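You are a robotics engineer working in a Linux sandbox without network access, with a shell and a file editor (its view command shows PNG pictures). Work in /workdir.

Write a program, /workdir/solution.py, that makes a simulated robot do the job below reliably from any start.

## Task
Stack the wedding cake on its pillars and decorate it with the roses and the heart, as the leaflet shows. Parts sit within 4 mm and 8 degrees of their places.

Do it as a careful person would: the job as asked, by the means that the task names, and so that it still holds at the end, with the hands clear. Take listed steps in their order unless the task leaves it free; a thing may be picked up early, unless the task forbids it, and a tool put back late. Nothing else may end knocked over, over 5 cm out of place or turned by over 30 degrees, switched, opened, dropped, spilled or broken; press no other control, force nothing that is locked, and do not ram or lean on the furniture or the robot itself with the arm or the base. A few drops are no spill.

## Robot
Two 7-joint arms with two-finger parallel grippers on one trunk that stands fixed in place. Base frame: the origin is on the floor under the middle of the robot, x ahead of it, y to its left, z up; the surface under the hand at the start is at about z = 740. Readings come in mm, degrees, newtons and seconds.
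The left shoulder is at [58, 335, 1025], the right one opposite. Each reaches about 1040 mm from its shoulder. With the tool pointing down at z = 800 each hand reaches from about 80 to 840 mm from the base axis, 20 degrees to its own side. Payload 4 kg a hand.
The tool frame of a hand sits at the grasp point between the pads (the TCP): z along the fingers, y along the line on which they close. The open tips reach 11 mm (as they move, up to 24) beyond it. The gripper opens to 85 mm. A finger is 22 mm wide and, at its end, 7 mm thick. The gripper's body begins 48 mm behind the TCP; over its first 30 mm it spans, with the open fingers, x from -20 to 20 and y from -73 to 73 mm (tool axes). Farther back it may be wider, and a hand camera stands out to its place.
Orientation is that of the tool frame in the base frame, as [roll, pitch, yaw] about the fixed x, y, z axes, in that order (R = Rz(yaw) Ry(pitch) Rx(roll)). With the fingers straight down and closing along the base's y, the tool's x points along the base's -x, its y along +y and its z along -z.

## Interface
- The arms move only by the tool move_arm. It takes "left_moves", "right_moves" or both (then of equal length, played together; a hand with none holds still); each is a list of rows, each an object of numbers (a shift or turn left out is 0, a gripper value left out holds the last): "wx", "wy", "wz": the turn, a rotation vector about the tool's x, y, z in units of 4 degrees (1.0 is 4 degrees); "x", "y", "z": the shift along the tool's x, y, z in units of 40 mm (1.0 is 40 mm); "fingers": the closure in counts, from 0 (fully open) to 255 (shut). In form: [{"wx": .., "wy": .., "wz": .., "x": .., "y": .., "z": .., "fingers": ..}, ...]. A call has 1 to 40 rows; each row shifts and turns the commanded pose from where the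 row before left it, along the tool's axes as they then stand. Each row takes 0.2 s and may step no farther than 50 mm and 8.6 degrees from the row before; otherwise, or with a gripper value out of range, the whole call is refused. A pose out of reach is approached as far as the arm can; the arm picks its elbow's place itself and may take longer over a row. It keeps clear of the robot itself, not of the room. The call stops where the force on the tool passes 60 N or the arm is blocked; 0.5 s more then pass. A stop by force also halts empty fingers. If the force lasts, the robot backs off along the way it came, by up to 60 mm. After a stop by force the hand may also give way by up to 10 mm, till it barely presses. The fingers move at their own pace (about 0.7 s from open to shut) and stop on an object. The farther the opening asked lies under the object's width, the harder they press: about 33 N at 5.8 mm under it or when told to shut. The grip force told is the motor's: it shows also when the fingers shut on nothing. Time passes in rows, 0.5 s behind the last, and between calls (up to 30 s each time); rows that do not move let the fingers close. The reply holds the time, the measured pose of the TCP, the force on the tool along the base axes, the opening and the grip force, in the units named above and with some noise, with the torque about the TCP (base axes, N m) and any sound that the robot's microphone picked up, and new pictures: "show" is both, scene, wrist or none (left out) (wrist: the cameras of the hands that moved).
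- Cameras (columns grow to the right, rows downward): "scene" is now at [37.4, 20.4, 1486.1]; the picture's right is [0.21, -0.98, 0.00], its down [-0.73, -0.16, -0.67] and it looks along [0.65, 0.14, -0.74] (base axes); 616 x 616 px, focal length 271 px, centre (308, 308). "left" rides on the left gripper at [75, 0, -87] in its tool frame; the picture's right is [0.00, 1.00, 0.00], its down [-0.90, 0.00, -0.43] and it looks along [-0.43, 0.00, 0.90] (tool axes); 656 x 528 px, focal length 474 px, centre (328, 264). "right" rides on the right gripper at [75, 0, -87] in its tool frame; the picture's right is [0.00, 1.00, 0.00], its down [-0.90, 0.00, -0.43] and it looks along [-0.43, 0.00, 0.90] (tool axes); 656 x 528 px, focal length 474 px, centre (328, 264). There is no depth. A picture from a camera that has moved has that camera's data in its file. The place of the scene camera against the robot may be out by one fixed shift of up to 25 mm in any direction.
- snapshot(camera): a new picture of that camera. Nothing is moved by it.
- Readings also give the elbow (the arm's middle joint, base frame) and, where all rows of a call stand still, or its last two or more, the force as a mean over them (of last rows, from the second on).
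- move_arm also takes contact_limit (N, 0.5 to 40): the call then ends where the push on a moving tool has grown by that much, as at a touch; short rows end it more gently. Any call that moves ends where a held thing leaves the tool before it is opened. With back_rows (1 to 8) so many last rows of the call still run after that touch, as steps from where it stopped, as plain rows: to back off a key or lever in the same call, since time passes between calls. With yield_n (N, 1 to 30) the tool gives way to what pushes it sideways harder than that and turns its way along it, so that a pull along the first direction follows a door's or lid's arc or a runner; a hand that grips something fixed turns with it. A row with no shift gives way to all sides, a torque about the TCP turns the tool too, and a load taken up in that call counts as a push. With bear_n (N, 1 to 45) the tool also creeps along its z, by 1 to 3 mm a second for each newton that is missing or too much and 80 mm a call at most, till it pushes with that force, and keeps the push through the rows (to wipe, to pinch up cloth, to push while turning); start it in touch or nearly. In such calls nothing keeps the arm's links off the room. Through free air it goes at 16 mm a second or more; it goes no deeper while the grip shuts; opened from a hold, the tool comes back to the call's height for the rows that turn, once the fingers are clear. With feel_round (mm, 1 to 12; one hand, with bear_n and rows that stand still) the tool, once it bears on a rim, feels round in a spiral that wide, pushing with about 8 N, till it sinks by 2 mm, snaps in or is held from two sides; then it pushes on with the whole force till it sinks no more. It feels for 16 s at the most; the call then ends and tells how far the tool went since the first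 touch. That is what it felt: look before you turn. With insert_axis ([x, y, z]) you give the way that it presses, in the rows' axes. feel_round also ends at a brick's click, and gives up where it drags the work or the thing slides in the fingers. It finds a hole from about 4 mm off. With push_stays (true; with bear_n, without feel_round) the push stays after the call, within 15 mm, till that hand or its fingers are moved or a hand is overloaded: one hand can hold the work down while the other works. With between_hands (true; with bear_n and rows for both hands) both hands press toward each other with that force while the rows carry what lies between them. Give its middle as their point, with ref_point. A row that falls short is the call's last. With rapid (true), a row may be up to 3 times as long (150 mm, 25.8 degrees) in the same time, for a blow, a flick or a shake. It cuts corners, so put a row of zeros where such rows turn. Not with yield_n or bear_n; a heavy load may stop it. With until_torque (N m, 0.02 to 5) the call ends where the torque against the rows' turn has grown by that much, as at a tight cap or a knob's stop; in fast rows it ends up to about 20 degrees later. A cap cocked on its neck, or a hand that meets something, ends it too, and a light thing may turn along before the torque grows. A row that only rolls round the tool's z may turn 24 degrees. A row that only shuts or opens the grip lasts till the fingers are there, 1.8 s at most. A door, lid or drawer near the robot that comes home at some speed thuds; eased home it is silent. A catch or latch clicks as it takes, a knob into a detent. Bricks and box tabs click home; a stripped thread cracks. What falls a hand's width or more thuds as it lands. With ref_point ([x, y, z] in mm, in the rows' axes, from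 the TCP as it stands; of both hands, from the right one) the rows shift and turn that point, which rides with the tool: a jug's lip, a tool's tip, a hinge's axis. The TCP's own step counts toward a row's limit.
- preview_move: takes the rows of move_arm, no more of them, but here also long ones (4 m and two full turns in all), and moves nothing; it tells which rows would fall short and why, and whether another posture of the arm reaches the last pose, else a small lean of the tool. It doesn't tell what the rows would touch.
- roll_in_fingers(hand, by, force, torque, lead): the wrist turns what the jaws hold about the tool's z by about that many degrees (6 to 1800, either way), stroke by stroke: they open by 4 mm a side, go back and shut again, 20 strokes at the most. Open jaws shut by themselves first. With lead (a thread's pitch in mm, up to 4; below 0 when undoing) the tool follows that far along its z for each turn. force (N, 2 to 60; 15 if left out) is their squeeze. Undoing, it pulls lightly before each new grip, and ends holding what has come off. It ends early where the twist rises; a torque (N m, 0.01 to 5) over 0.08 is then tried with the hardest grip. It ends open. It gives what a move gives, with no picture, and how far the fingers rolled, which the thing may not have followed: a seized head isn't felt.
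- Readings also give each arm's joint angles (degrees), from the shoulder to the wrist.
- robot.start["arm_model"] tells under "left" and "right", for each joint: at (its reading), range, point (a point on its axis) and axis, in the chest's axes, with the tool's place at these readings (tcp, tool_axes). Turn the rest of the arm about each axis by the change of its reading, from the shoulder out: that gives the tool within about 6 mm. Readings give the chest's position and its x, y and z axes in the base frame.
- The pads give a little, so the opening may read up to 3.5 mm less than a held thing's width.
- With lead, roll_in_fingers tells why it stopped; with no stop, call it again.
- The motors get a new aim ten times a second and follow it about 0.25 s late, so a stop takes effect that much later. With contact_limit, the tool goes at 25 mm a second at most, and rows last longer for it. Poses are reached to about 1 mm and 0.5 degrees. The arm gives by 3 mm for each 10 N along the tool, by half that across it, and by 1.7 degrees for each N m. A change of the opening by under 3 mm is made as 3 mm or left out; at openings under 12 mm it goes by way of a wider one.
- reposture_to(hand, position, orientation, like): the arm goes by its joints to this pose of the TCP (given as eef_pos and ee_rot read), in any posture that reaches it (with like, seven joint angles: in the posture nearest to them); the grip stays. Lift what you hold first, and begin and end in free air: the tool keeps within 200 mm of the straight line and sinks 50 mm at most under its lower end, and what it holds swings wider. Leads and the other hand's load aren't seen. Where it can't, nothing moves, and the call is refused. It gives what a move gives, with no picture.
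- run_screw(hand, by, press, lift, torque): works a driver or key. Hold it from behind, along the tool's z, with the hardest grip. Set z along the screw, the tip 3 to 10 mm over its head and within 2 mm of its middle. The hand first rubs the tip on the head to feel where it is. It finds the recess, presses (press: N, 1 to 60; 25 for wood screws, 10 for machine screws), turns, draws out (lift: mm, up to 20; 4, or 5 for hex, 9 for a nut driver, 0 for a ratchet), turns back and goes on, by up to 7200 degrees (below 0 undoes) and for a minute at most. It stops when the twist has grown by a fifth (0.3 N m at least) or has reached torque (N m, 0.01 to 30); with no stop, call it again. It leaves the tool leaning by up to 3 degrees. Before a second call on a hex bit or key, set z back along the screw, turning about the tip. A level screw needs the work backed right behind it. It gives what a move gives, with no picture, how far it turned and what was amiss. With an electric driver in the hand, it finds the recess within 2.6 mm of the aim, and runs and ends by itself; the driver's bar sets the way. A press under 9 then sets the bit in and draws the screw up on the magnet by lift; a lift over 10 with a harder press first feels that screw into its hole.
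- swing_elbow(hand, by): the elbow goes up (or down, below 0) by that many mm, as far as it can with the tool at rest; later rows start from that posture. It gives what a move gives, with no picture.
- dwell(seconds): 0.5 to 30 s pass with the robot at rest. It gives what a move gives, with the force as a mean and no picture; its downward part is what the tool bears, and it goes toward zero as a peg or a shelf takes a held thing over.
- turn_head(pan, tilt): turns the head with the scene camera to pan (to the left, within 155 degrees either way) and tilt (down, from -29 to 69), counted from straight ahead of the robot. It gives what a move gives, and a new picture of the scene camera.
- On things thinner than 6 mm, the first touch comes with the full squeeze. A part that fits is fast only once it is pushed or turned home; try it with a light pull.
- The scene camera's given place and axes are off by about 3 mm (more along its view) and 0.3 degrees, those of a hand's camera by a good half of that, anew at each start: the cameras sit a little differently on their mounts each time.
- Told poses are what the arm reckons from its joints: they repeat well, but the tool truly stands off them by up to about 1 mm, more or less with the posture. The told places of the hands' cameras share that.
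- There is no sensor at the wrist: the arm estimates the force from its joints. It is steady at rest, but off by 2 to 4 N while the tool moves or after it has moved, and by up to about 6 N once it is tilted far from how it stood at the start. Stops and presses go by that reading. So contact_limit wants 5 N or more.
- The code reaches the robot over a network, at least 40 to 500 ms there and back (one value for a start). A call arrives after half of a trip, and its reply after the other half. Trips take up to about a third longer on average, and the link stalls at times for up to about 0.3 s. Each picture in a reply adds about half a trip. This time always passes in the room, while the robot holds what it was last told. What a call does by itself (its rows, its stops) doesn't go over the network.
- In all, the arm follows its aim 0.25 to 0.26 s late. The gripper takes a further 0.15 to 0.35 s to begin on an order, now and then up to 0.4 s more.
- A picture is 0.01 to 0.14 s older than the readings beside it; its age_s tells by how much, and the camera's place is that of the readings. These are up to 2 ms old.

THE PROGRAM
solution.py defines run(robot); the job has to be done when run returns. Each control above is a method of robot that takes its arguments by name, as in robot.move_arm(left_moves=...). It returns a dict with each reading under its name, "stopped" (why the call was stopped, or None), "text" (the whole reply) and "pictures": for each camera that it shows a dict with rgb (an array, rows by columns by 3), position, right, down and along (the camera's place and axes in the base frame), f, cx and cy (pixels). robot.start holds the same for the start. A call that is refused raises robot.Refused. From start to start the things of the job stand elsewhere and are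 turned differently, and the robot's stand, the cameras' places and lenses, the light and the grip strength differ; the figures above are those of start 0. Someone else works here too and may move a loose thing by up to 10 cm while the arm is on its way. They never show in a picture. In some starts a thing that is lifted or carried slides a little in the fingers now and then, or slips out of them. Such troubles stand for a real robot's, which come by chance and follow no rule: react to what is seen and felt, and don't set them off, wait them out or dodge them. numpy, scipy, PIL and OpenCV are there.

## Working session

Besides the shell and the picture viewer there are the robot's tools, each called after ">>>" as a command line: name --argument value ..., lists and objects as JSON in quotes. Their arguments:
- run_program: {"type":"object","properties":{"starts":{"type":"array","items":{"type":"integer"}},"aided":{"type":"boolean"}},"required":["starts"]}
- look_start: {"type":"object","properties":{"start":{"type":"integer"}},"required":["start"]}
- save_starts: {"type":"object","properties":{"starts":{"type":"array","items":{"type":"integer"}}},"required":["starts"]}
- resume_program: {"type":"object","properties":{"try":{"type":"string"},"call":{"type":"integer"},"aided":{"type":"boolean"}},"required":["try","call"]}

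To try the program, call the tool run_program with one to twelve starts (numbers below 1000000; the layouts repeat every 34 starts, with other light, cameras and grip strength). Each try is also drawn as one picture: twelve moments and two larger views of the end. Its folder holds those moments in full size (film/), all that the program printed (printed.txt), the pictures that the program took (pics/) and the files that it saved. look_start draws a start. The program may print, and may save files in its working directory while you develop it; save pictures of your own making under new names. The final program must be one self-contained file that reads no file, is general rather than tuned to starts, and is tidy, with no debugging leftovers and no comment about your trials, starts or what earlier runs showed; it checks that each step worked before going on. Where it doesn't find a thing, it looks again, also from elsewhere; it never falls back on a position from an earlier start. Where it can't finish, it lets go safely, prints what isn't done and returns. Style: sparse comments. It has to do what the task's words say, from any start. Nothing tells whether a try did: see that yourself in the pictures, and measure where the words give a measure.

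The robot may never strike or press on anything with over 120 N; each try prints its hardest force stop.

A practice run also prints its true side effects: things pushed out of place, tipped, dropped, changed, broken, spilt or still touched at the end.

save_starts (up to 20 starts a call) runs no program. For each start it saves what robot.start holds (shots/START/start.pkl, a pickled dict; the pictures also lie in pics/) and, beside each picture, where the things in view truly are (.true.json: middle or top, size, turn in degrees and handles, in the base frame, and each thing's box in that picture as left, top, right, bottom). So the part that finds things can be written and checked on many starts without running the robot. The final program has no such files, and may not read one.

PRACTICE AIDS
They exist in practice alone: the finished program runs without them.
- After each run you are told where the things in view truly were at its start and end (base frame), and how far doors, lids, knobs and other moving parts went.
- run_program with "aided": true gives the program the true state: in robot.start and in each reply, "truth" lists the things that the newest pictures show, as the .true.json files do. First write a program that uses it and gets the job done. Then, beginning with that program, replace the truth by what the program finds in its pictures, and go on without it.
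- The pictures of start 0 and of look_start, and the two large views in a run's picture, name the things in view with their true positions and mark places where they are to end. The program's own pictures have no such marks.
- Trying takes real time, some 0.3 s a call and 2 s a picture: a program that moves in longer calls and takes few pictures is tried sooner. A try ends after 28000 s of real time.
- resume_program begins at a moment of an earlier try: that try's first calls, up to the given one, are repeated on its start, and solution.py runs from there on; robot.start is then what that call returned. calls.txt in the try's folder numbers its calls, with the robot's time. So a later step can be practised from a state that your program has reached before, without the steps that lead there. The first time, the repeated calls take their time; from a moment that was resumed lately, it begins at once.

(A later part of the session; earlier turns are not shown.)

```bash
cd /workdir; cat dev/base.py; cat dev/mont.py; cat dev/ik.py
```

```text
import numpy as np, cv2, pickle
from scipy.spatial.transform import Rotation as Rot

def rpy(a): return Rot.from_euler('xyz', a, degrees=True).as_matrix()
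def Rz(d): return Rot.from_euler('z', d, degrees=True).as_matrix()
def Ry(d): return Rot.from_euler('y', d, degrees=True).as_matrix()
def Rx(d): return Rot.from_euler('x', d, degrees=True).as_matrix()
DOWN = np.diag([-1.0, 1.0, -1.0])
CAM = np.array([75.0, 0, -87.0])

class Bot:
    def __init__(s, robot):
        s.r = robot; s.last = robot.start; s.n = 0
    def pose(s, h):
        return np.array(s.last[h + '_eef_pos'], float), rpy(s.last[h + '_ee_rot'])
    def rows(s, p0, R0, p, R, step=40.0, turn=7.0):
        rv = Rot.from_matrix(R0.T @ R).as_rotvec(degrees=True)
        n = max(1, int(np.ceil(max(np.linalg.norm(p - p0) / step, np.linalg.norm(rv) / turn))))
        out = []; Rk = R0
        for i in range(n):
            d = Rk.T @ (p - p0) / n / 40; w = rv / n / 4
            out.append(dict(x=float(d[0]), y=float(d[1]), z=float(d[2]), wx=float(w[0]), wy=float(w[1]), wz=float(w[2])))
            Rk = Rk @ Rot.from_rotvec(rv / n, degrees=True).as_matrix()
        return out
    def go(s, h, p, R=None, step=40.0, turn=7.0, fingers=None, **kw):
        p0, R0 = s.pose(h)
        R = R0 if R is None else R
        rows = s.rows(p0, R0, np.array(p, float), R, step, turn)
        if fingers is not None: rows[0]['fingers'] = fingers
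        for i in range(0, len(rows), 40):
            s.last = s.r.move_arm(**{h + '_moves': rows[i:i + 40]}, **kw)
            if s.last['stopped']: break
        p1, R1 = s.pose(h)
        if s.last['stopped'] or np.linalg.norm(p1 - p) > 2: print('go', h, np.round(p, 1), 'err', np.round(p1 - p, 1), np.round(Rot.from_matrix(R1 @ R.T).as_rotvec(degrees=True), 2), 'F', s.last[h + '_force'], 'w', s.last[h + '_grip_width'], s.last[h + '_gripper_force'], s.last['stopped'])
        return s.last
    def grip(s, h, c, n=1):
        s.last = s.r.move_arm(**{h + '_moves': [dict(fingers=c)] * n})
        print('grip', h, c, 'w', s.last[h + '_grip_width'], s.last[h + '_gripper_force'], 'F', s.last[h + '_force'], s.last['stopped'])
    def snap(s, c, name=None):
        r = s.r.snapshot(camera=c)
        pic = r['pictures'][c]
        if name:
            pickle.dump((pic, r.get('truth'), {k: v for k, v in s.last.items() if k not in ('pictures', 'truth')}), open(name + '.pkl', 'wb'))
        return pic
    def look(s, h, target, dist, elev, az=0.0, name=None):
        # camera axis points at target, elev degrees under the horizon, heading az
        R = Rz(az) @ Ry(-(64.4 - elev)) @ DOWN
        ax = R @ np.array([-0.4317, 0, 0.902])
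        p = np.array(target, float) - ax * dist - R @ CAM
        s.go(h, p, R)
        return s.snap(h, name)

def ori(h, a): return Rz(h) @ Ry(-a) @ DOWN
def ext(w): return 11 + np.sqrt(57.5 ** 2 - (37 - (85.4 - w) / 2) ** 2) - 44
def cnt(w): return int(np.clip(round((85.3 - w) / 85.3 * 255), 0, 255))
UP = np.array([0, 0, 1.0])
def tcp_for(base, h, tilt, a, zA, w):
    R = ori(h, tilt)
    A = np.array(base, float) + Rz(h) @ [a, 0, zA]
    return A - R @ [-11, 0, ext(w)], R
def fine(b, h, p, R):
    b.go(h, p, R)
    b.last = b.r.move_arm(**{h + '_moves': [{}]})
    if np.linalg.norm(b.pose(h)[0] - p) > 0.4: b.go(h, p, R)
KIND = dict(big=(15, 8.5, 10, 34, 50, 24), rose=(15, 8.5, 10, 26, 42, 24), long=(35, 11, 31, 14.6, 32, 32), short=(35, 8, 18, 12, 29, 24), heart=(35, 14, 39, 40, 56, 24))
def transfer(b, kind, src, h0, dst, h1, name):
    tilt, a, zA, w, wo, spike = KIND[kind]
    p, R = tcp_for(src, h0, tilt, a, zA, w)
    q, Q = tcp_for(dst, h1, tilt, a, zA, w)
    top = max(p[2] + 105, q[2] + spike + 75 if kind != 'heart' else q[2] + spike + 15)
    p0 = b.pose('left')[0]
    b.go('left', [p[0], p[1], max(p0[2], p[2] + 70)] - R[:, 2] * [40, 40, 0], R, fingers=cnt(wo))
    fine(b, 'left', p + 45 * UP, R); b.snap('left', name + '_pre')
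    b.go('left', p, R, contact_limit=8)
    b.grip('left', cnt(w - 6))
    b.snap('left', name + '_grip')
    b.go('left', p + (spike + 8) * UP, R, step=10)
    b.go('left', p + 100 * UP - R[:, 2] * [20, 20, 0], R)
    b.snap('left', name + '_held')
    b.go('left', np.r_[p[:2] - R[:2, 2] * 80, top], R)
    b.go('left', np.r_[q[:2], top], Q)
    fine(b, 'left', q + (spike + 6) * UP, Q); b.snap('left', name + '_hover')
    b.go('left', q - 1 * UP, Q, step=4, contact_limit=6)
    b.grip('left', cnt(wo))
    b.go('left', q + 50 * UP, Q, step=15)
    b.snap('left', name + '_done')
    b.go('left', np.r_[q[:2], top], Q)
    print(name, dst, [(t['name'], t['centre'], t['tilt']) for t in b.r.snapshot(camera='scene')['truth'] if np.hypot(*(np.array(t['centre'][:2]) - dst[:2])) < 15])

def both(b, cmd, poses, **kw):
    mv = {}
    for h in ('left', 'right'):
        rows = []; p0, R0 = cmd[h]
        for ps in poses:
            p, R = ps[h]
            d = R0.T @ (p - p0) / 40; w = Rot.from_matrix(R0.T @ R).as_rotvec(degrees=True) / 4
            rows.append(dict(x=float(d[0]), y=float(d[1]), z=float(d[2]), wx=float(w[0]), wy=float(w[1]), wz=float(w[2])))
            p0, R0 = p, R
        cmd[h] = (p0, R0); mv[h + '_moves'] = rows
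    b.last = b.r.move_arm(**mv, **kw)
    print('both', [(np.round(b.pose(h)[0] - cmd[h][0], 1).tolist(), b.last[h + '_force']) for h in cmd], b.last['stopped'], b.last['t'])
def clamp(c, beta, gl, gr):
    return dict(left=tcp_for(c, beta, 0, 87.6 + gl, 3, 56), right=tcp_for(c, beta, 15, -64.6 - gr, 7.5, 56))

def cradle(c, beta, g, lean=18, w=70, low=0.8):
    x = np.sqrt(71.3 ** 2 - (w / 2) ** 2)
    zA = low + 22 * np.sin(np.radians(lean))
    a = x - (11 - zA) * np.tan(np.radians(lean)) + g
    out = {}
    for h, s in (('left', 1), ('right', -1)):
        R = ori(beta, -s * lean)
        A = np.array(c, float) + Rz(beta) @ [s * a, 0, zA]
        out[h] = (A - R @ [11 * s, 0, ext(w)], R)
    return out
def tier(b, n, cam='right'):
    r = b.r.snapshot(camera=cam)
    print(n, [(t['centre'], t['yaw'], t['tilt'], t['foot_top_z']) for t in r['truth'] if 'middle' in t['name']])
    pickle.dump((r['pictures'][cam], None), open(n + '.pkl', 'wb'))
ease = lambda n: (1 - np.cos(np.linspace(0, np.pi, n + 1)[1:])) / 2

def shovel(c, beta, gap, alpha=35, low=1.0):
    out = {}
    ze = low + 7.5 * np.cos(np.radians(alpha))
    re = 71.3 - (11 - ze) / np.tan(np.radians(alpha)) + gap
    for h, s in (('left', 1), ('right', -1)):
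        R = Rz(beta - 90) @ Rx(-s * (90 - alpha)) @ DOWN
        E = np.array(c, float) + Rz(beta) @ [s * re, 0, ze]
        out[h] = (E - R @ [0, s * 42.6, 11], R)
    return out
import pickle,cv2,numpy as np,sys
# mont.py dir cols scale names...   (crop optional via env CROP=x0,y0,x1,y1 in the upright picture)
import os
d=sys.argv[1]; cols=int(sys.argv[2]); k=float(sys.argv[3]); I=[]
for n in sys.argv[4:]:
    im=pickle.load(open(f'{d}/{n}.pkl','rb'))[0]['rgb'][:,:,::-1] if not n.endswith('png') else cv2.imread(f'{d}/{n}')
    if im.shape[1]==656: im=im[::-1,::-1]
    if 'CROP' in os.environ:
        x0,y0,x1,y1=map(int,os.environ['CROP'].split(',')); im=im[y0:y1,x0:x1]
    im=cv2.resize(im,None,fx=k,fy=k,interpolation=cv2.INTER_CUBIC if k>1 else cv2.INTER_AREA)
    cv2.putText(im,n,(3,14),0,.5,(0,255,0)); I.append(im)
H=max(i.shape[0] for i in I); W=max(i.shape[1] for i in I)
I=[cv2.copyMakeBorder(i,0,H-i.shape[0],0,W-i.shape[1],0) for i in I]
while len(I)%cols: I.append(I[0]*0)
cv2.imwrite('/tmp/m.png',np.vstack([np.hstack(I[i:i+cols]) for i in range(0,len(I),cols)]))
import sys; sys.path.insert(0,'/workdir/dev')
from geo import *
S=pickle.load(open('/workdir/shots/0/start.pkl','rb')); M=S['arm_model']; CH=np.array(S['chest position'])
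def rot(a,d):
    t=np.radians(d); K=np.array([[0,-a[2],a[1]],[a[2],0,-a[0]],[-a[1],a[0],0]]); return np.eye(3)+np.sin(t)*K+(1-np.cos(t))*K@K
def fk(h,q):
    m=M[h]; R=np.eye(3); t=np.zeros(3); P=[];A=[]
    for k in range(7):
        a=np.array(m['axis'][k]); a/=np.linalg.norm(a); p=np.array(m['point'][k])
        P.append(R@p+t); A.append(R@a)
        r=rot(a,q[k]-m['at'][k]); t=R@(p-r@p)+t; R=R@r
    return R@m['tcp']+t+CH, R@np.array(m['tool_axes']).T, np.array(P)+CH, np.array(A)
def ik(h,p,R,q,it=60,null=True):
    lim=np.array(M[h]['range']); q=np.array(q,float)
    for i in range(it):
        t,Q,P,A=fk(h,q)
        e=np.r_[(p-t)/300,Rot.from_matrix(R@Q.T).as_rotvec()]
        J=np.r_[np.cross(A,t-P).T/300,A.T]
        Ji=J.T@np.linalg.inv(J@J.T+1e-4*np.eye(6))
        dq=np.degrees(Ji@e)
        if null and i<it-6:
            g=np.exp(-(lim[:,1]-q)/12)*-1+np.exp(-(q-lim[:,0])/12)
            g=g/(np.abs(g).max()+0.02)*3
            dq+=(np.eye(7)-Ji@J)@g
        q+=dq/max(1,np.abs(dq).max()/12)
    t,Q,P,A=fk(h,q)
    return q,np.linalg.norm(p-t),min((lim[:,1]-q)[[0,1,2,3,4,5,6]].min(),(q-lim[:,0]).min()),P[3]
```

```bash
cd /workdir; cat solution.py | sed -n '1,400p' | tail -n 80; ls runs; cat runs/015*/printed.txt | head -80; cat dev/vis0.py | head -60
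```

```text
    b.go('left', p, R, contact_limit=8)
    b.grip('left', cnt(w - 6))
    b.snap('left', name + '_grip')
    b.go('left', p + (spike + 8) * UP, R, step=10)
    b.go('left', p + 100 * UP - R[:, 2] * [20, 20, 0], R)
    b.snap('left', name + '_held')
    b.go('left', np.r_[p[:2] - R[:2, 2] * 80, top], R)
    b.go('left', np.r_[q[:2], top], Q)
    fine(b, 'left', q + (spike + 6) * UP, Q); b.snap('left', name + '_hover')
    b.go('left', q - 1 * UP, Q, step=4, contact_limit=6)
    b.grip('left', cnt(wo))
    b.go('left', q + 50 * UP, Q, step=15)
    b.snap('left', name + '_done')
    b.go('left', np.r_[q[:2], top], Q)
    print(name, dst, [(t['name'], t['centre'], t['tilt']) for t in b.r.snapshot(camera='scene')['truth'] if np.hypot(*(np.array(t['centre'][:2]) - dst[:2])) < 15])

def both(b, cmd, poses, **kw):
    mv = {}
    for h in ('left', 'right'):
        rows = []; p0, R0 = cmd[h]
        for ps in poses:
            p, R = ps[h]
            d = R0.T @ (p - p0) / 40; w = Rot.from_matrix(R0.T @ R).as_rotvec(degrees=True) / 4
            rows.append(dict(x=float(d[0]), y=float(d[1]), z=float(d[2]), wx=float(w[0]), wy=float(w[1]), wz=float(w[2])))
            p0, R0 = p, R
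        cmd[h] = (p0, R0); mv[h + '_moves'] = rows
    b.last = b.r.move_arm(**mv, **kw)
    print('both', [(np.round(b.pose(h)[0] - cmd[h][0], 1).tolist(), b.last[h + '_force']) for h in cmd], b.last['stopped'], b.last['t'])
def clamp(c, beta, gl, gr):
    return dict(left=tcp_for(c, beta, 0, 87.6 + gl, 3, 56), right=tcp_for(c, beta, 15, -64.6 - gr, 7.5, 56))

def cradle(c, beta, g, lean=18, w=70, low=0.8):
    x = np.sqrt(71.3 ** 2 - (w / 2) ** 2)
    zA = low + 22 * np.sin(np.radians(lean))
    a = x - (11 - zA) * np.tan(np.radians(lean)) + g
    out = {}
    for h, s in (('left', 1), ('right', -1)):
        R = ori(beta, -s * lean)
        A = np.array(c, float) + Rz(beta) @ [s * a, 0, zA]
        out[h] = (A - R @ [11 * s, 0, ext(w)], R)
    return out
def tier(b, n, cam='right'):
    r = b.r.snapshot(camera=cam)
    print(n, [(t['centre'], t['yaw'], t['tilt'], t['foot_top_z']) for t in r['truth'] if 'middle' in t['name']])
    pickle.dump((r['pictures'][cam], None), open(n + '.pkl', 'wb'))
ease = lambda n: (1 - np.cos(np.linspace(0, np.pi, n + 1)[1:])) / 2

def shovel(c, beta, gap, alpha=35, low=1.0):
    out = {}
    ze = low + 7.5 * np.cos(np.radians(alpha))
    re = 71.3 - (11 - ze) / np.tan(np.radians(alpha)) + gap
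    for h, s in (('left', 1), ('right', -1)):
        R = Rz(beta - 90) @ Rx(-s * (90 - alpha)) @ DOWN
        E = np.array(c, float) + Rz(beta) @ [s * re, 0, ze]
        out[h] = (E - R @ [0, s * 42.6, 11], R)
    return out

def run(robot):
    b = Bot(robot)
    s = np.array([745.4, 425.2, 740]); R = ori(10, 15)
    p = s + [0, 0, 12.5] - R @ [0, 0, 14.8 - 7]
    back = Rz(10) @ [-30, 0, 0]
    b.go('left', p + back + 130 * UP, R); b.go('left', p + back, R); b.go('left', p, R, step=8)
    def st():
        return '%.1f/%.1f' % (b.last['left_grip_width'], b.last['left_gripper_force']) + ('!' if b.last['stopped'] else '')
    for name, rows in (('one row 75', [dict(fingers=cnt(75))]), ('with move', [dict(fingers=cnt(75), z=0.002)]), ('one row 77', [dict(fingers=cnt(77))])):
        out = []
        for k in range(8):
            b.last = robot.move_arm(left_moves=rows); a = st()
            b.last = robot.dwell(seconds=0.5); a += ' ' + st()
            b.last = robot.dwell(seconds=1); a += ' ' + st()
            b.last = robot.move_arm(left_moves=[dict(fingers=0)])
            b.last = robot.dwell(seconds=1)
            out.append(a)
        r = robot.snapshot(camera='left')
        print(name, ' | '.join(out), [t for t in r['truth'] if 'small' in t['name']])
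    r = robot.preview_move(left_moves=[dict(x=-5)])
    print({k: v for k, v in r.items() if k not in ('truth', 'pictures')})
    b.go('left', p + back, R); b.go('left', p + back + 100 * UP, R); b.snap('left', 'end')
    print(b.last['truth'][:2])
002_start1
003_start0
004_start0
005_start0
006_start0
007_start0
008_start0
009_start0
010_start0
011_start0
012_start0
013_start0
014_start0
015_start0
016_start0
go right [ 350 -400 1050] err [ 1.2 -0.9  1.9] [0.1 0.  0.2] F [-0.8, 0.9, 0.2] w 85.3 0.1 None
grip left 237 w 12.0 27.7 F [-0.5, 2.1, 1.5] None
grip left 168 w 28.8 0.1 F [0.5, 1.5, 1.1] None
s0 [689.0200968  202.05431794 953.        ] [('short pillar', [690.0, 201.0, 967.0], 0)]
go left [656.6 -52.2 858.8] err [ 1.2 -1.7  0.5] [-0.2  -0.35 -0.1 ] F [-1.3, 1.9, 0.0] w 28.8 0.2 None
grip left 237 w 12.0 23.2 F [-1.2, 0.2, 2.7] None
grip left 168 w 28.8 0.1 F [-1.0, -0.5, 0.1] None
s1 [687.55431794 160.0799032  953.        ] [('short pillar', [688.0, 159.0, 968.0], 0)]
go left [ 654.3 -102.1  813.8] err [ 0.2 -0.2  8.1] [0.15 0.26 0.  ] F [-1.2, 0.4, 0.3] w 28.8 0.0 stopped in row 2 (left hand): the force on the tool changed by as much as was asked; the commanded pose now lies on the row's line, as far along as the tool got
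grip left 237 w 14.7 25.0 F [-1.4, -0.3, 0.6] None
go left [632.  203.5 983.8] err [ 0.3 -0.2  5.8] [ 0.  -0.4  0.1] F [-1.0, 0.7, 1.9] w 12.0 28.1 stopped in row 8 (left hand): the force on the tool changed by as much as was asked; the commanded pose now lies on the row's line, as far along as the tool got
grip left 168 w 29.6 0.1 F [-0.9, 2.5, 0.9] None
s2 [647.04568206 203.5200968  953.        ] [('short pillar', [648.0, 203.0, 967.0], 0)]
grip left 237 w 12.0 22.7 F [-0.1, 1.5, 1.7] None
grip left 168 w 28.8 0.1 F [-1.2, 0.4, 1.1] None
s3 [645.5799032  161.54568206 953.        ] [('short pillar', [646.0, 160.0, 968.0], 0)]
grip left 10 w 82.3 0.3 F [0.3, 1.7, 0.3] None
grip left 19 w 70.3 4.5 F [0.2, 0.3, 2.0] None
grip left 29 w 76.4 0.5 F [-0.4, -0.7, -0.7] None
t_up [([746.0, 424.0, 792.0], -95.0, 0, [762.0, 822.0])] 76.4 0.5 [1.1, 0.1, -0.3] [-22.9, 86.0, -91.0, 36.9, 88.1, 93.6, 170.9]
t_high [([700.0, 379.0, 1059.0], -95.0, 0, [1029.0, 1088.0])] 76.4 0.5 [-0.3, -1.4, -1.0] [-13.5, 63.7, -91.0, 21.3, 80.8, 114.7, 175.1]
t_over [([668.0, 181.0, 1047.0], -92.0, 0, [1017.0, 1077.0])] 76.4 0.4 [0.3, 1.1, -0.9] [-1.2, 62.5, -86.3, 33.0, 71.0, 111.1, 147.2]
t_hover [([667.0, 181.0, 1040.0], -93.0, 0, [1011.0, 1070.0])] 76.4 1.0 [1.4, 0.2, 0.3] [-2.4, 62.8, -86.5, 35.7, 70.7, 109.7, 146.3]
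t_down [([666.0, 181.0, 1029.0], -92.0, 0, [999.0, 1059.0])] 76.4 1.1 [-1.0, -0.8, -2.4] [-3.0, 63.4, -86.1, 38.0, 70.5, 108.7, 144.6]
grip left 0 w 85.3 0.0 F [-0.2, 0.5, 0.7] None
t_open [([667.0, 181.0, 1027.0], -92.0, 0, [998.0, 1057.0])] 85.3 0.0 [-0.2, 0.5, 0.7] [-2.8, 63.3, -86.0, 37.6, 70.5, 108.8, 144.7]
t_out [([667.0, 181.0, 1027.0], -92.0, 0, [998.0, 1057.0])] 85.3 0.1 [0.8, -0.1, -0.6] [-9.8, 55.7, -90.8, 51.2, 70.9, 102.5, 137.6]
go left [ 606.2 -131.9  878.3] err [2.2 0.6 0.9] [-0.02 -0.4   0.1 ] F [-1.2, 2.1, 0.3] w 56.5 0.0 None
grip left 153 w 42.0 31.5 F [-0.2, 1.0, 1.9] None
grip left 88 w 56.5 0.2 F [0.0, 0.8, 2.2] None
h [ 667.3  181.8 1057. ] [('bottom cake tier', [667.0, 182.0, 781.0], 0), ('middle cake tier', [668.0, 181.0, 920.0], 0), ('small cake tier', [668.0, 181.0, 1027.0], 0), ('large sugar rose', [668.0, 182.0, 823.0], 0), ('heart topper', [668.0, 181.0, 1071.0], 0)]
import sys; sys.path.insert(0,'/workdir/dev')
from geo import *
from functools import cached_property
def white_of(p):
    im=p['rgb'].astype(np.float32); ok=(im.max(2)<250)&(im.min(2)>60); L=np.log(im[ok]+4)
    return np.median(L-L[:,1:2],axis=0)
class V:
    def __init__(s,p,q,white):
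        s.t,s.C=cam(p,q); s.rgb=p['rgb']
        L=np.log(cv2.GaussianBlur(p['rgb'].astype(np.float32),(0,0),0.7)+4)-white.astype(np.float32)
        s.grey=np.exp(L.mean(2)); s.yellow=L[...,1]-L[...,2]; s.red=L[...,0]-L[...,1]-s.yellow
    def plane(s,u,z):
        d=np.c_[(np.atleast_2d(u)-(327.5,263.5))/474.4,np.ones(len(np.atleast_2d(u)))]@s.C.T
        return s.t+d*((z-s.t[2])/d[:,2:])
    def blobs(s,mask,lo,hi):
        n,lab,st,c=cv2.connectedComponentsWithStats(mask.astype(np.uint8))
        out=[]
        for k in range(1,n):
            x,y,w,h,a=st[k]
            if lo<=a<=hi and x>0 and y>0 and x+w<656 and y+h<528:
                v,u=np.nonzero(lab[y:y+h,x:x+w]==k); out.append(np.c_[u+x,v+y].astype(float))
        return out
    def dark(s,th):
        bg=cv2.morphologyEx(s.grey,cv2.MORPH_CLOSE,np.ones((45,45),np.uint8))
        return s.blobs((s.grey<th*bg)&(s.red<0.2),6,2500)
    def gold(s): return s.blobs((s.yellow>0.38)&(s.grey>30),3,500)
W0=white_of(pickle.load(open('/workdir/shots/0/start.pkl','rb'))['pictures']['left'])
def L(r,n): return pickle.load(open(f'/workdir/runs/{r}_start0/{n}.pkl','rb'))[0]
```

View /workdir/start0/pics/000_scene.png

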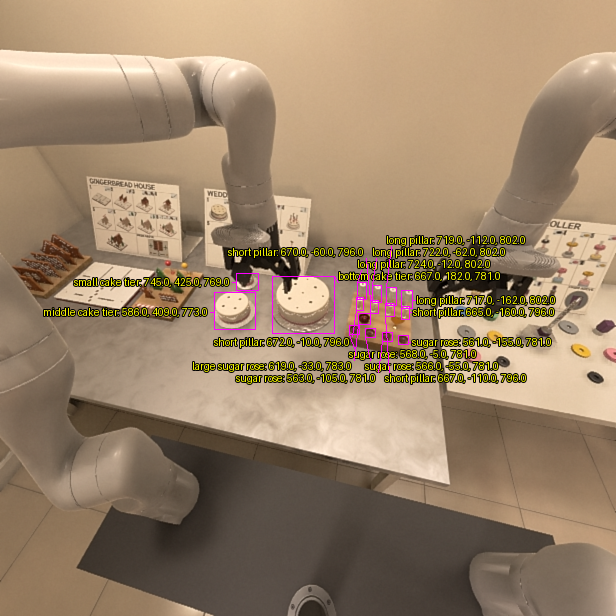

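View /workdir/start0/pics/000_left.png

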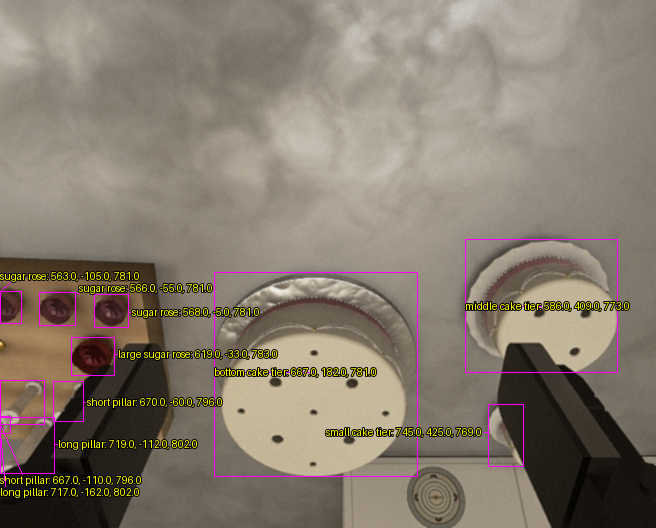

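```bash
cd /workdir; ls runs/013_start0 runs/014_start0 runs/015_start0 | head -120; cat runs/013_start0/printed.txt; cat runs/014_start0/printed.txt; tail -30 runs/016_start0/printed.txt
```

```text
runs/013_start0:
calls.txt
film
film.png
g1.pkl
l_g1.pkl
l_pre.pkl
l_wait.pkl
pics
printed.txt
r_pre.pkl
solution.py
wait.pkl
z15.pkl
z3.pkl
z8.pkl

runs/014_start0:
calls.txt
d-3.pkl
d1.pkl
d12.pkl
d4.pkl
d8.pkl
film
film.png
l_down.pkl
l_over.pkl
out.pkl
over.pkl
pics
printed.txt
solution.py
up.pkl

runs/015_start0:
calls.txt
film
film.png
h_done.pkl
h_grip.pkl
h_held.pkl
h_hover.pkl
h_pre.pkl
pics
printed.txt
s0_done.pkl
s0_grip.pkl
s0_held.pkl
s0_hover.pkl
s0_pre.pkl
s1_done.pkl
s1_grip.pkl
s1_held.pkl
s1_hover.pkl
s1_pre.pkl
s2_done.pkl
s2_grip.pkl
s2_held.pkl
s2_hover.pkl
s2_pre.pkl
s3_done.pkl
s3_grip.pkl
s3_held.pkl
s3_hover.pkl
s3_pre.pkl
solution.py
t_down.pkl
t_high.pkl
t_hover.pkl
t_open.pkl
t_out.pkl
t_over.pkl
t_up.pkl
go left [529.5 434.  908.3] err [-1.1 -0.9 -0.3] [-0.11 -0.09  0.1 ] F [1.0, -0.7, 0.5] w 85.3 0.1 None
go left [525.8 404.3 803.3] err [ 0.2  0.5 -0. ] [-0.11 -0.09  0.2 ] F [0.2, 1.4, 0.6] w 85.3 0.0 None
go right [ 400 -100 1000] err [ 0.3  0.5 -0.1] [-0.1 -0.   0. ] F [1.5, -0.1, -0.5] w 85.3 0.1 None
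go right [502.5 215.  908.3] err [ 0.4 -0.3  0.8] [-0.1   0.01  0.1 ] F [-0.6, -0.4, 2.5] w 85.3 0.1 None
go right [506.2 244.7 803.3] err [-0.   0.9  0.1] [-0.01 -0.1   0.1 ] F [-0.1, -0.1, 2.0] w 85.3 0.1 None
left [-61.5, 101.3, -99.0, 71.1, 48.6, 91.6, 175.5]
go left [523.6 386.4 788.3] err [ 0.2 -0.6  0.1] [-0.1   0.01 -0.4 ] F [-0.5, 0.1, 0.3] w 85.3 0.0 None
right [11.1, 71.4, -50.1, 88.0, 39.4, -1.7, 115.1]
go right [508.4 262.6 788.3] err [ 0.3  0.3 -0.3] [ 0.31  0.06 -0.3 ] F [0.3, -0.2, 1.7] w 85.3 0.0 None
both [([-0.2, -0.1, -0.5], [0.0, -0.3, -0.9]), ([0.2, -0.2, 0.4], [-0.6, -1.1, 1.8])] None 230.9
both [([-0.1, 0.7, -0.7], [0.0, 0.2, 0.0]), ([-0.2, 0.2, 0.3], [0.1, -1.3, 2.3])] None 232.4
both [([-0.4, -0.1, -0.7], [0.3, -0.1, -0.4]), ([-0.6, 0.1, 0.5], [0.1, -1.2, 2.3])] None 233.8
g1 [([516.0, 325.0, 773.0], -89.0, 0, [740.0, 806.0])]
both [([-0.3, -0.0, -1.1], [0.4, -0.1, -2.4]), ([-0.6, -0.4, -0.5], [-0.3, -1.7, -0.1])] None 236.2
z3 [([516.0, 325.0, 774.0], -89.0, 0, [741.0, 808.0])]
both [([-0.1, 0.3, -0.7], [0.1, 0.2, -2.9]), ([-0.4, -0.3, -0.3], [0.0, -1.8, 0.0])] None 238.1
z8 [([516.0, 325.0, 780.0], -89.0, 0, [746.0, 813.0])]
both [([-0.0, 0.3, -0.9], [-1.0, 0.5, -2.1]), ([-0.5, -0.5, -0.7], [-0.5, -1.6, -0.2])] None 239.9
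z15 [([516.0, 325.0, 786.0], -89.0, 0, [753.0, 820.0])]
wait [([516.0, 325.0, 787.0], -89.0, 0, [753.0, 820.0])]
both [([0.9, 0.2, -0.7], [-1.0, 3.0, -1.7]), ([-0.4, -0.4, -0.1], [-1.0, -3.1, -0.1])] None 257.1
up [([516.0, 325.0, 937.0], -89.0, 0, [903.0, 970.0])]
[[-59.6, 89.0, -106.2, 74.3, 39.2, 93.1, 162.8], [11.9, 59.9, -58.8, 80.7, 32.9, 15.1, 112.6]]
both [([1.1, 0.3, -1.1], [0.3, 1.8, -1.9]), ([0.6, -0.3, -0.8], [-0.5, -1.1, -0.4])] None 264.5
over [([668.0, 182.0, 936.0], -92.0, 0, [903.0, 970.0])]
[[-29.2, 85.8, -102.6, 42.0, 41.8, 94.3, 168.5], [-6.3, 71.5, -73.9, 68.2, 32.9, 34.8, 132.2]]
both [([1.1, 0.3, -1.7], [0.0, 4.3, -1.7]), ([0.7, -0.0, -0.0], [-0.3, -2.7, 0.5])] None 266.8
d12 [([668.0, 182.0, 930.0], -92.0, 0, [897.0, 964.0])]
both [([0.6, 0.8, -1.0], [0.6, 2.3, -0.7]), ([0.9, 0.1, 0.1], [-0.3, -3.0, 0.9])] None 268.7
d8 [([668.0, 182.0, 926.0], -92.0, 0, [893.0, 960.0])]
both [([0.8, 0.6, -1.2], [0.8, 2.7, -1.1]), ([0.5, -0.1, -0.0], [-0.8, -3.1, 0.7])] None 270.7
d4 [([668.0, 182.0, 923.0], -92.0, 0, [889.0, 956.0])]
both [([0.3, 0.6, -1.0], [0.8, 3.2, -1.5]), ([0.2, -0.2, 0.5], [-0.4, -2.1, 2.2])] None 272.6
d1 [([667.0, 182.0, 920.0], -92.0, 0, [887.0, 953.0])]
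both [([0.2, 0.1, -1.2], [-0.2, 0.9, 0.6]), ([0.1, 0.2, -0.1], [-0.1, 0.1, 2.9])] None 274.8
d-3 [([667.0, 182.0, 920.0], -92.0, 0, [887.0, 953.0])]
both [([0.5, 0.2, -0.9], [-1.6, -1.1, 0.7]), ([0.3, 0.1, 0.5], [0.6, 0.3, 2.1])] None 277.3
both [([-2.8, -12.3, -13.0], [0.6, -1.1, 0.0]), ([0.0, -0.1, 0.3], [-0.1, 0.1, 1.7])] None 280.2
out [([667.0, 182.0, 920.0], -92.0, 0, [887.0, 953.0])]
one row 75 73.9/2.6 73.9/2.2 73.9/1.7 | 76.9/6.8! 75.2/1.3 75.2/1.3 | 72.9/3.2 72.9/2.4 72.9/2.8 | 78.3/0.4! 76.9/10.9 84.8/0.1 | 75.2/1.4! 75.2/0.6 75.2/1.0 | 73.9/3.2 73.9/2.0 73.9/2.4 | 78.8/0.9! 78.8/0.1 75.2/1.2 | 73.9/3.0 73.9/2.7 73.9/2.7 [{'name': 'small cake tier', 'centre': [755.0, 426.0, 769.0], 'size': [81.0, 81.0, 59.0], 'yaw': -99.0, 'tilt': 0, 'foot_top_z': [740.0, 799.0]}]
with move 75.2/1.3! 75.2/1.2 75.2/1.3 | 73.5/2.3 73.5/2.1 73.5/2.3 | 75.2/0.8! 75.2/1.4 75.2/0.7 | 72.9/2.9 72.9/3.2 72.9/3.3 | 75.2/1.6! 74.8/0.8 74.8/1.8 | 72.5/3.2 72.5/2.8 72.5/2.3 | 76.0/1.2! 76.0/1.1 76.0/1.1 | 73.9/2.6 73.9/2.4 73.9/2.4 [{'name': 'small cake tier', 'centre': [762.0, 426.0, 769.0], 'size': [81.0, 81.0, 59.0], 'yaw': -101.0, 'tilt': 0, 'foot_top_z': [740.0, 799.0]}]
one row 77 76.4/1.6 76.4/1.4 76.4/0.9 | 76.4/2.1 76.0/1.6 76.0/1.0 | 77.3/1.0! 77.7/0.5 77.7/1.0 | 76.0/1.0 76.0/1.6 76.0/1.2 | 76.9/0.1! 76.9/0.5 76.9/0.3 | 77.3/0.8 77.3/1.1 77.3/0.6 | 77.3/0.5 77.3/0.4 77.3/0.6 | 77.7/0.7 77.7/0.8 77.7/1.0 [{'name': 'small cake tier', 'centre': [766.0, 427.0, 769.0], 'size': [81.0, 81.0, 59.0], 'yaw': -101.0, 'tilt': 0, 'foot_top_z': [740.0, 799.0]}]
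{'stopped': None, 'text': 'left hand would fall short: row 1 (row 1: joint 7 at its end (1 is at the shoulder); short by 72.0 mm and 0.0 degrees; no clear posture reaches the last pose from here; it does with the tool turned by [5.0, -30.0, 0.0] degrees about the base axes)', 'left hand would fall short': 'row 1 (row 1: joint 7 at its end (1 is at the shoulder); short by 72.0 mm and 0.0 degrees; no clear posture reaches the last pose from here; it does with the tool turned by [5.0, -30.0, 0.0] degrees about the base axes)'}
[{'name': 'bottom cake tier', 'centre': [667.0, 182.0, 781.0], 'size': [224.0, 224.0, 82.0], 'yaw': -91.0, 'tilt': 0, 'foot_top_z': [740.0, 822.0]}, {'name': 'middle cake tier', 'centre': [586.0, 409.0, 773.0], 'size': [143.0, 143.0, 66.0], 'yaw': -91.0, 'tilt': 0, 'foot_top_z': [740.0, 806.0]}]
```

```bash
cd /workdir; python3 -c "
import pickle
S=pickle.load(open('shots/0/start.pkl','rb'))
for k,v in S.items():
    if k=='pictures': print(k,{c:{a:(b.shape if hasattr(b,'shape') and a=='rgb' else b) for a,b in p.items()} for c,p in v.items()})
    elif k=='text': print(k, v[:300])
    else: print(k,str(v)[:900])
"; cat dev/geo.py; head -30 runs/013_start0/calls.txt
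```

```text
stopped None
text t: 0.0
left_eef_pos: [415.1, 199.1, 1089.0]
left_ee_rot: [-179.9, 0.0, -179.9]
left_force: [0.0, 0.0, 0.0]
left_moment: [0.0, 0.0, 0.0]
left_grip_width: 85.3
left_gripper_force: 0.0
left_joint angles: [-27.6, 19.3, -65.9, 87.1, 17.6, 85.0, 141.3]
left_elbow: [174.0, 400.0, 1423.9]
right_eef_pos: [42
t 0.0
left_eef_pos [415.1, 199.1, 1089.0]
left_ee_rot [-179.9, 0.0, -179.9]
left_force [0.0, 0.0, 0.0]
left_moment [0.0, 0.0, 0.0]
left_grip_width 85.3
left_gripper_force 0.0
left_joint angles [-27.6, 19.3, -65.9, 87.1, 17.6, 85.0, 141.3]
left_elbow [174.0, 400.0, 1423.9]
right_eef_pos [422.4, -181.7, 1100.1]
right_ee_rot [-180.0, 0.1, -180.0]
right_force [0.0, 0.0, 0.0]
right_moment [0.0, 0.0, 0.0]
right_grip_width 85.3
right_gripper_force 0.0
right_joint angles [-18.9, 18.3, -57.0, 83.2, 15.3, 86.6, 142.3]
right_elbow [178.1, -379.0, 1426.1]
chest position [-0.0, 0.0, 1024.9]
chest axes [[1.0, 0.0, 0.0], [0.0, 1.0, 0.0], [0.0, 0.0, 1.0]]
head pan, tilt [12.3, 48.0]
pictures {'scene': {'position': array([  37.4,   20.4, 1486.1]), 'right': array([ 0.2135, -0.9769,  0.    ]), 'down': array([-0.7256, -0.1586, -0.6696]), 'along': array([ 0.6541,  0.1429, -0.7427]), 'f': 270.8, 'cx': 308.0, 'cy': 308.0, 'age_s': 0.035, 'rgb': (616, 616, 3)}, 'right': {'position': array([ 347.9, -182.9, 1187.5]), 'right': array([2.e-04, 1.e+00, 3.e-04]), 'down': array([ 9.021e-01, -3.000e-04,  4.317e-01]), 'along': array([ 4.317e-01,  2.000e-04, -9.021e-01]), 'f': 474.4, 'cx': 328.0, 'cy': 264.0, 'age_s': 0.036, 'rgb': (528, 656, 3)}, 'left': {'position': array([ 340.1,  198.8, 1176.5]), 'right': array([-0.0025,  1.    , -0.0016]), 'down': array([0.9021, 0.0029, 0.4316]), 'along': array([ 4.316e-01, -4.000e-04, -9.021e-01]), 'f': 474.4, 'cx': 328.0, 'cy': 264.0, 'age_s':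 0.049, 'rgb': (528, 656, 3)}}
arm_model {'left': {'at': [-27.61, 19.28, -65.89, 87.09, 17.59, 84.95, 141.26], 'range': [[-175.0, 175.0], [-126.0, 126.0], [-175.0, 175.0], [2.0, 145.0], [-175.0, 175.0], [-117.0, 117.0], [-175.0, 175.0]], 'point': [[60.0, 330.0, -128.4], [57.5, 334.8, 0.0], [116.1, 372.6, 198.6], [174.0, 399.9, 399.1], [332.6, 265.5, 382.9], [414.9, 199.5, 373.7], [415.0, 199.2, 206.3]], 'axis': [[0.0, 0.0, -1.0], [-0.4634, 0.8862, 0.0], [0.2925, 0.153, 0.9439], [0.5742, 0.7612, -0.3013], [0.7785, -0.6216, -0.0868], [0.624, 0.7814, -0.0003], [0.0008, -0.0009, -1.0]], 'slides': [False, False, False, False, False, False, False], 'tcp': [415.1, 199.1, 64.2], 'tool_axes': [[-1.0, -0.0024, -0.0007], [-0.0024, 1.0, -0.0009], [0.0008, -0.0009, -1.0]]}, 'right': {'at': [-18.85, 18.34, -57.04, 83.18, 15.33, 86.65, 142.28], 'range': [[-175.0, 175.0], [-126.0, 126.0], [-175.0, 175.0], [2.0, 145.0], [-175.0, 175.0], [-117.0
import pickle,numpy as np,cv2,sys
sys.path.insert(0,'/workdir/dev')
from base import *
from scipy.optimize import least_squares
np.set_printoptions(precision=2,suppress=True,linewidth=170)
a=np.arctan2(0.4303,0.9027)
C0=np.array([[0,1,0],[-np.cos(a),0,-np.sin(a)],[-np.sin(a),0,np.cos(a)]]).T
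def cam(p,q=np.zeros(6)):
    t,C=np.array(p['position']),np.stack([p['right'],p['down'],p['along']],1)
    return t+C@C0.T@q[:3], C@Rot.from_rotvec(q[3:],degrees=True).as_matrix()
def proj(P,t,C,f=474.4,c=(327.5,263.5)):
    v=(np.atleast_2d(P)-t)@C; return v[:,:2]/v[:,2:]*f+c
def ray(u,t,C):
    d=C@np.r_[(np.array(u)-(327.5,263.5))/474.4,1]; return d
def pat(q):
    a=np.radians(q[2]+np.arange(8)*45); r=np.tile([70,50.91],4)
    return np.c_[np.r_[q[0],q[0]+r*np.cos(a)],np.r_[q[1],q[1]+r*np.sin(a)],np.full(9,822.)]
QL=np.array([0.71,-1.45,0.95,0.06,-0.04,0.17])
def ortho(p,q,centre,zr,half,k=10):
    # resample the picture on the vertical plane through centre, facing the camera
    t,C=cam(p,q); d=np.array(centre)-t[:2]; d/=np.linalg.norm(d); s=np.array([d[1],-d[0]])
    X,Z=np.meshgrid(np.arange(-half,half,1/k),np.arange(zr[1],zr[0],-1/k))
    P=np.stack([centre[0]+X*s[0],centre[1]+X*s[1],Z],-1)
    u=proj(P.reshape(-1,3),t,C).reshape(*X.shape,2).astype(np.float32)
    im=cv2.remap(p['rgb'][:,:,::-1].copy(),u[...,0],u[...,1],cv2.INTER_CUBIC)
    for z in range(int(np.ceil(zr[0]/5))*5,zr[1],5):
        y=int((zr[1]-z)*k); cv2.line(im,(0,y),(12,y),(0,255,0)); cv2.line(im,(half*k-4,y),(half*k+4,y),(255,0,0))
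        if z%10==0: cv2.putText(im,str(z),(13,y+4),0,.4,(0,255,0))
    for x in range(-half//5*5,half,5): cv2.line(im,((x+half)*k,0),((x+half)*k,14 if x%10==0 else 7),(0,255,0))
    return im
def topview(p,q,centre,z,half,k=6):
    t,C=cam(p,q)
    X,Y=np.meshgrid(np.arange(half,-half,-1/k),np.arange(half,-half,-1/k),indexing='ij')
    P=np.stack([centre[0]+X,centre[1]+Y,X*0+z],-1)
    u=proj(P.reshape(-1,3),t,C).reshape(*X.shape,2).astype(np.float32)
    im=cv2.remap(p['rgb'][:,:,::-1].copy(),u[...,0],u[...,1],cv2.INTER_CUBIC)
    for x in range(-half//10*10,half,10):
        for y in range(-half//10*10,half,10): cv2.circle(im,((x+half)*k,(y+half)*k),1 if x or y else 3,(255,0,0),-1)
    return im
QR=np.array([-0.85,1.2,-1.14,-0.09,-0.1,-0.02])
1 2.6 s move_arm
2 5.2 s move_arm
3 7.2 s move_arm
4 8.3 s move_arm
5 9.3 s move_arm
6 9.6 s snapshot
7 12.4 s move_arm
8 14.0 s move_arm
9 14.3 s snapshot
10 16.2 s move_arm
11 17.4 s move_arm
12 17.8 s snapshot
13 19.2 s move_arm
14 21.3 s move_arm
15 22.8 s move_arm
16 23.8 s move_arm
17 24.8 s move_arm
18 25.2 s snapshot
19 27.8 s move_arm
20 29.3 s move_arm
21 30.9 s move_arm
22 31.2 s snapshot
23 32.5 s move_arm
24 32.9 s snapshot
25 36.0 s move_arm
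26 37.6 s move_arm
27 38.6 s move_arm
28 39.6 s move_arm
29 39.9 s snapshot
30 42.7 s move_arm
```

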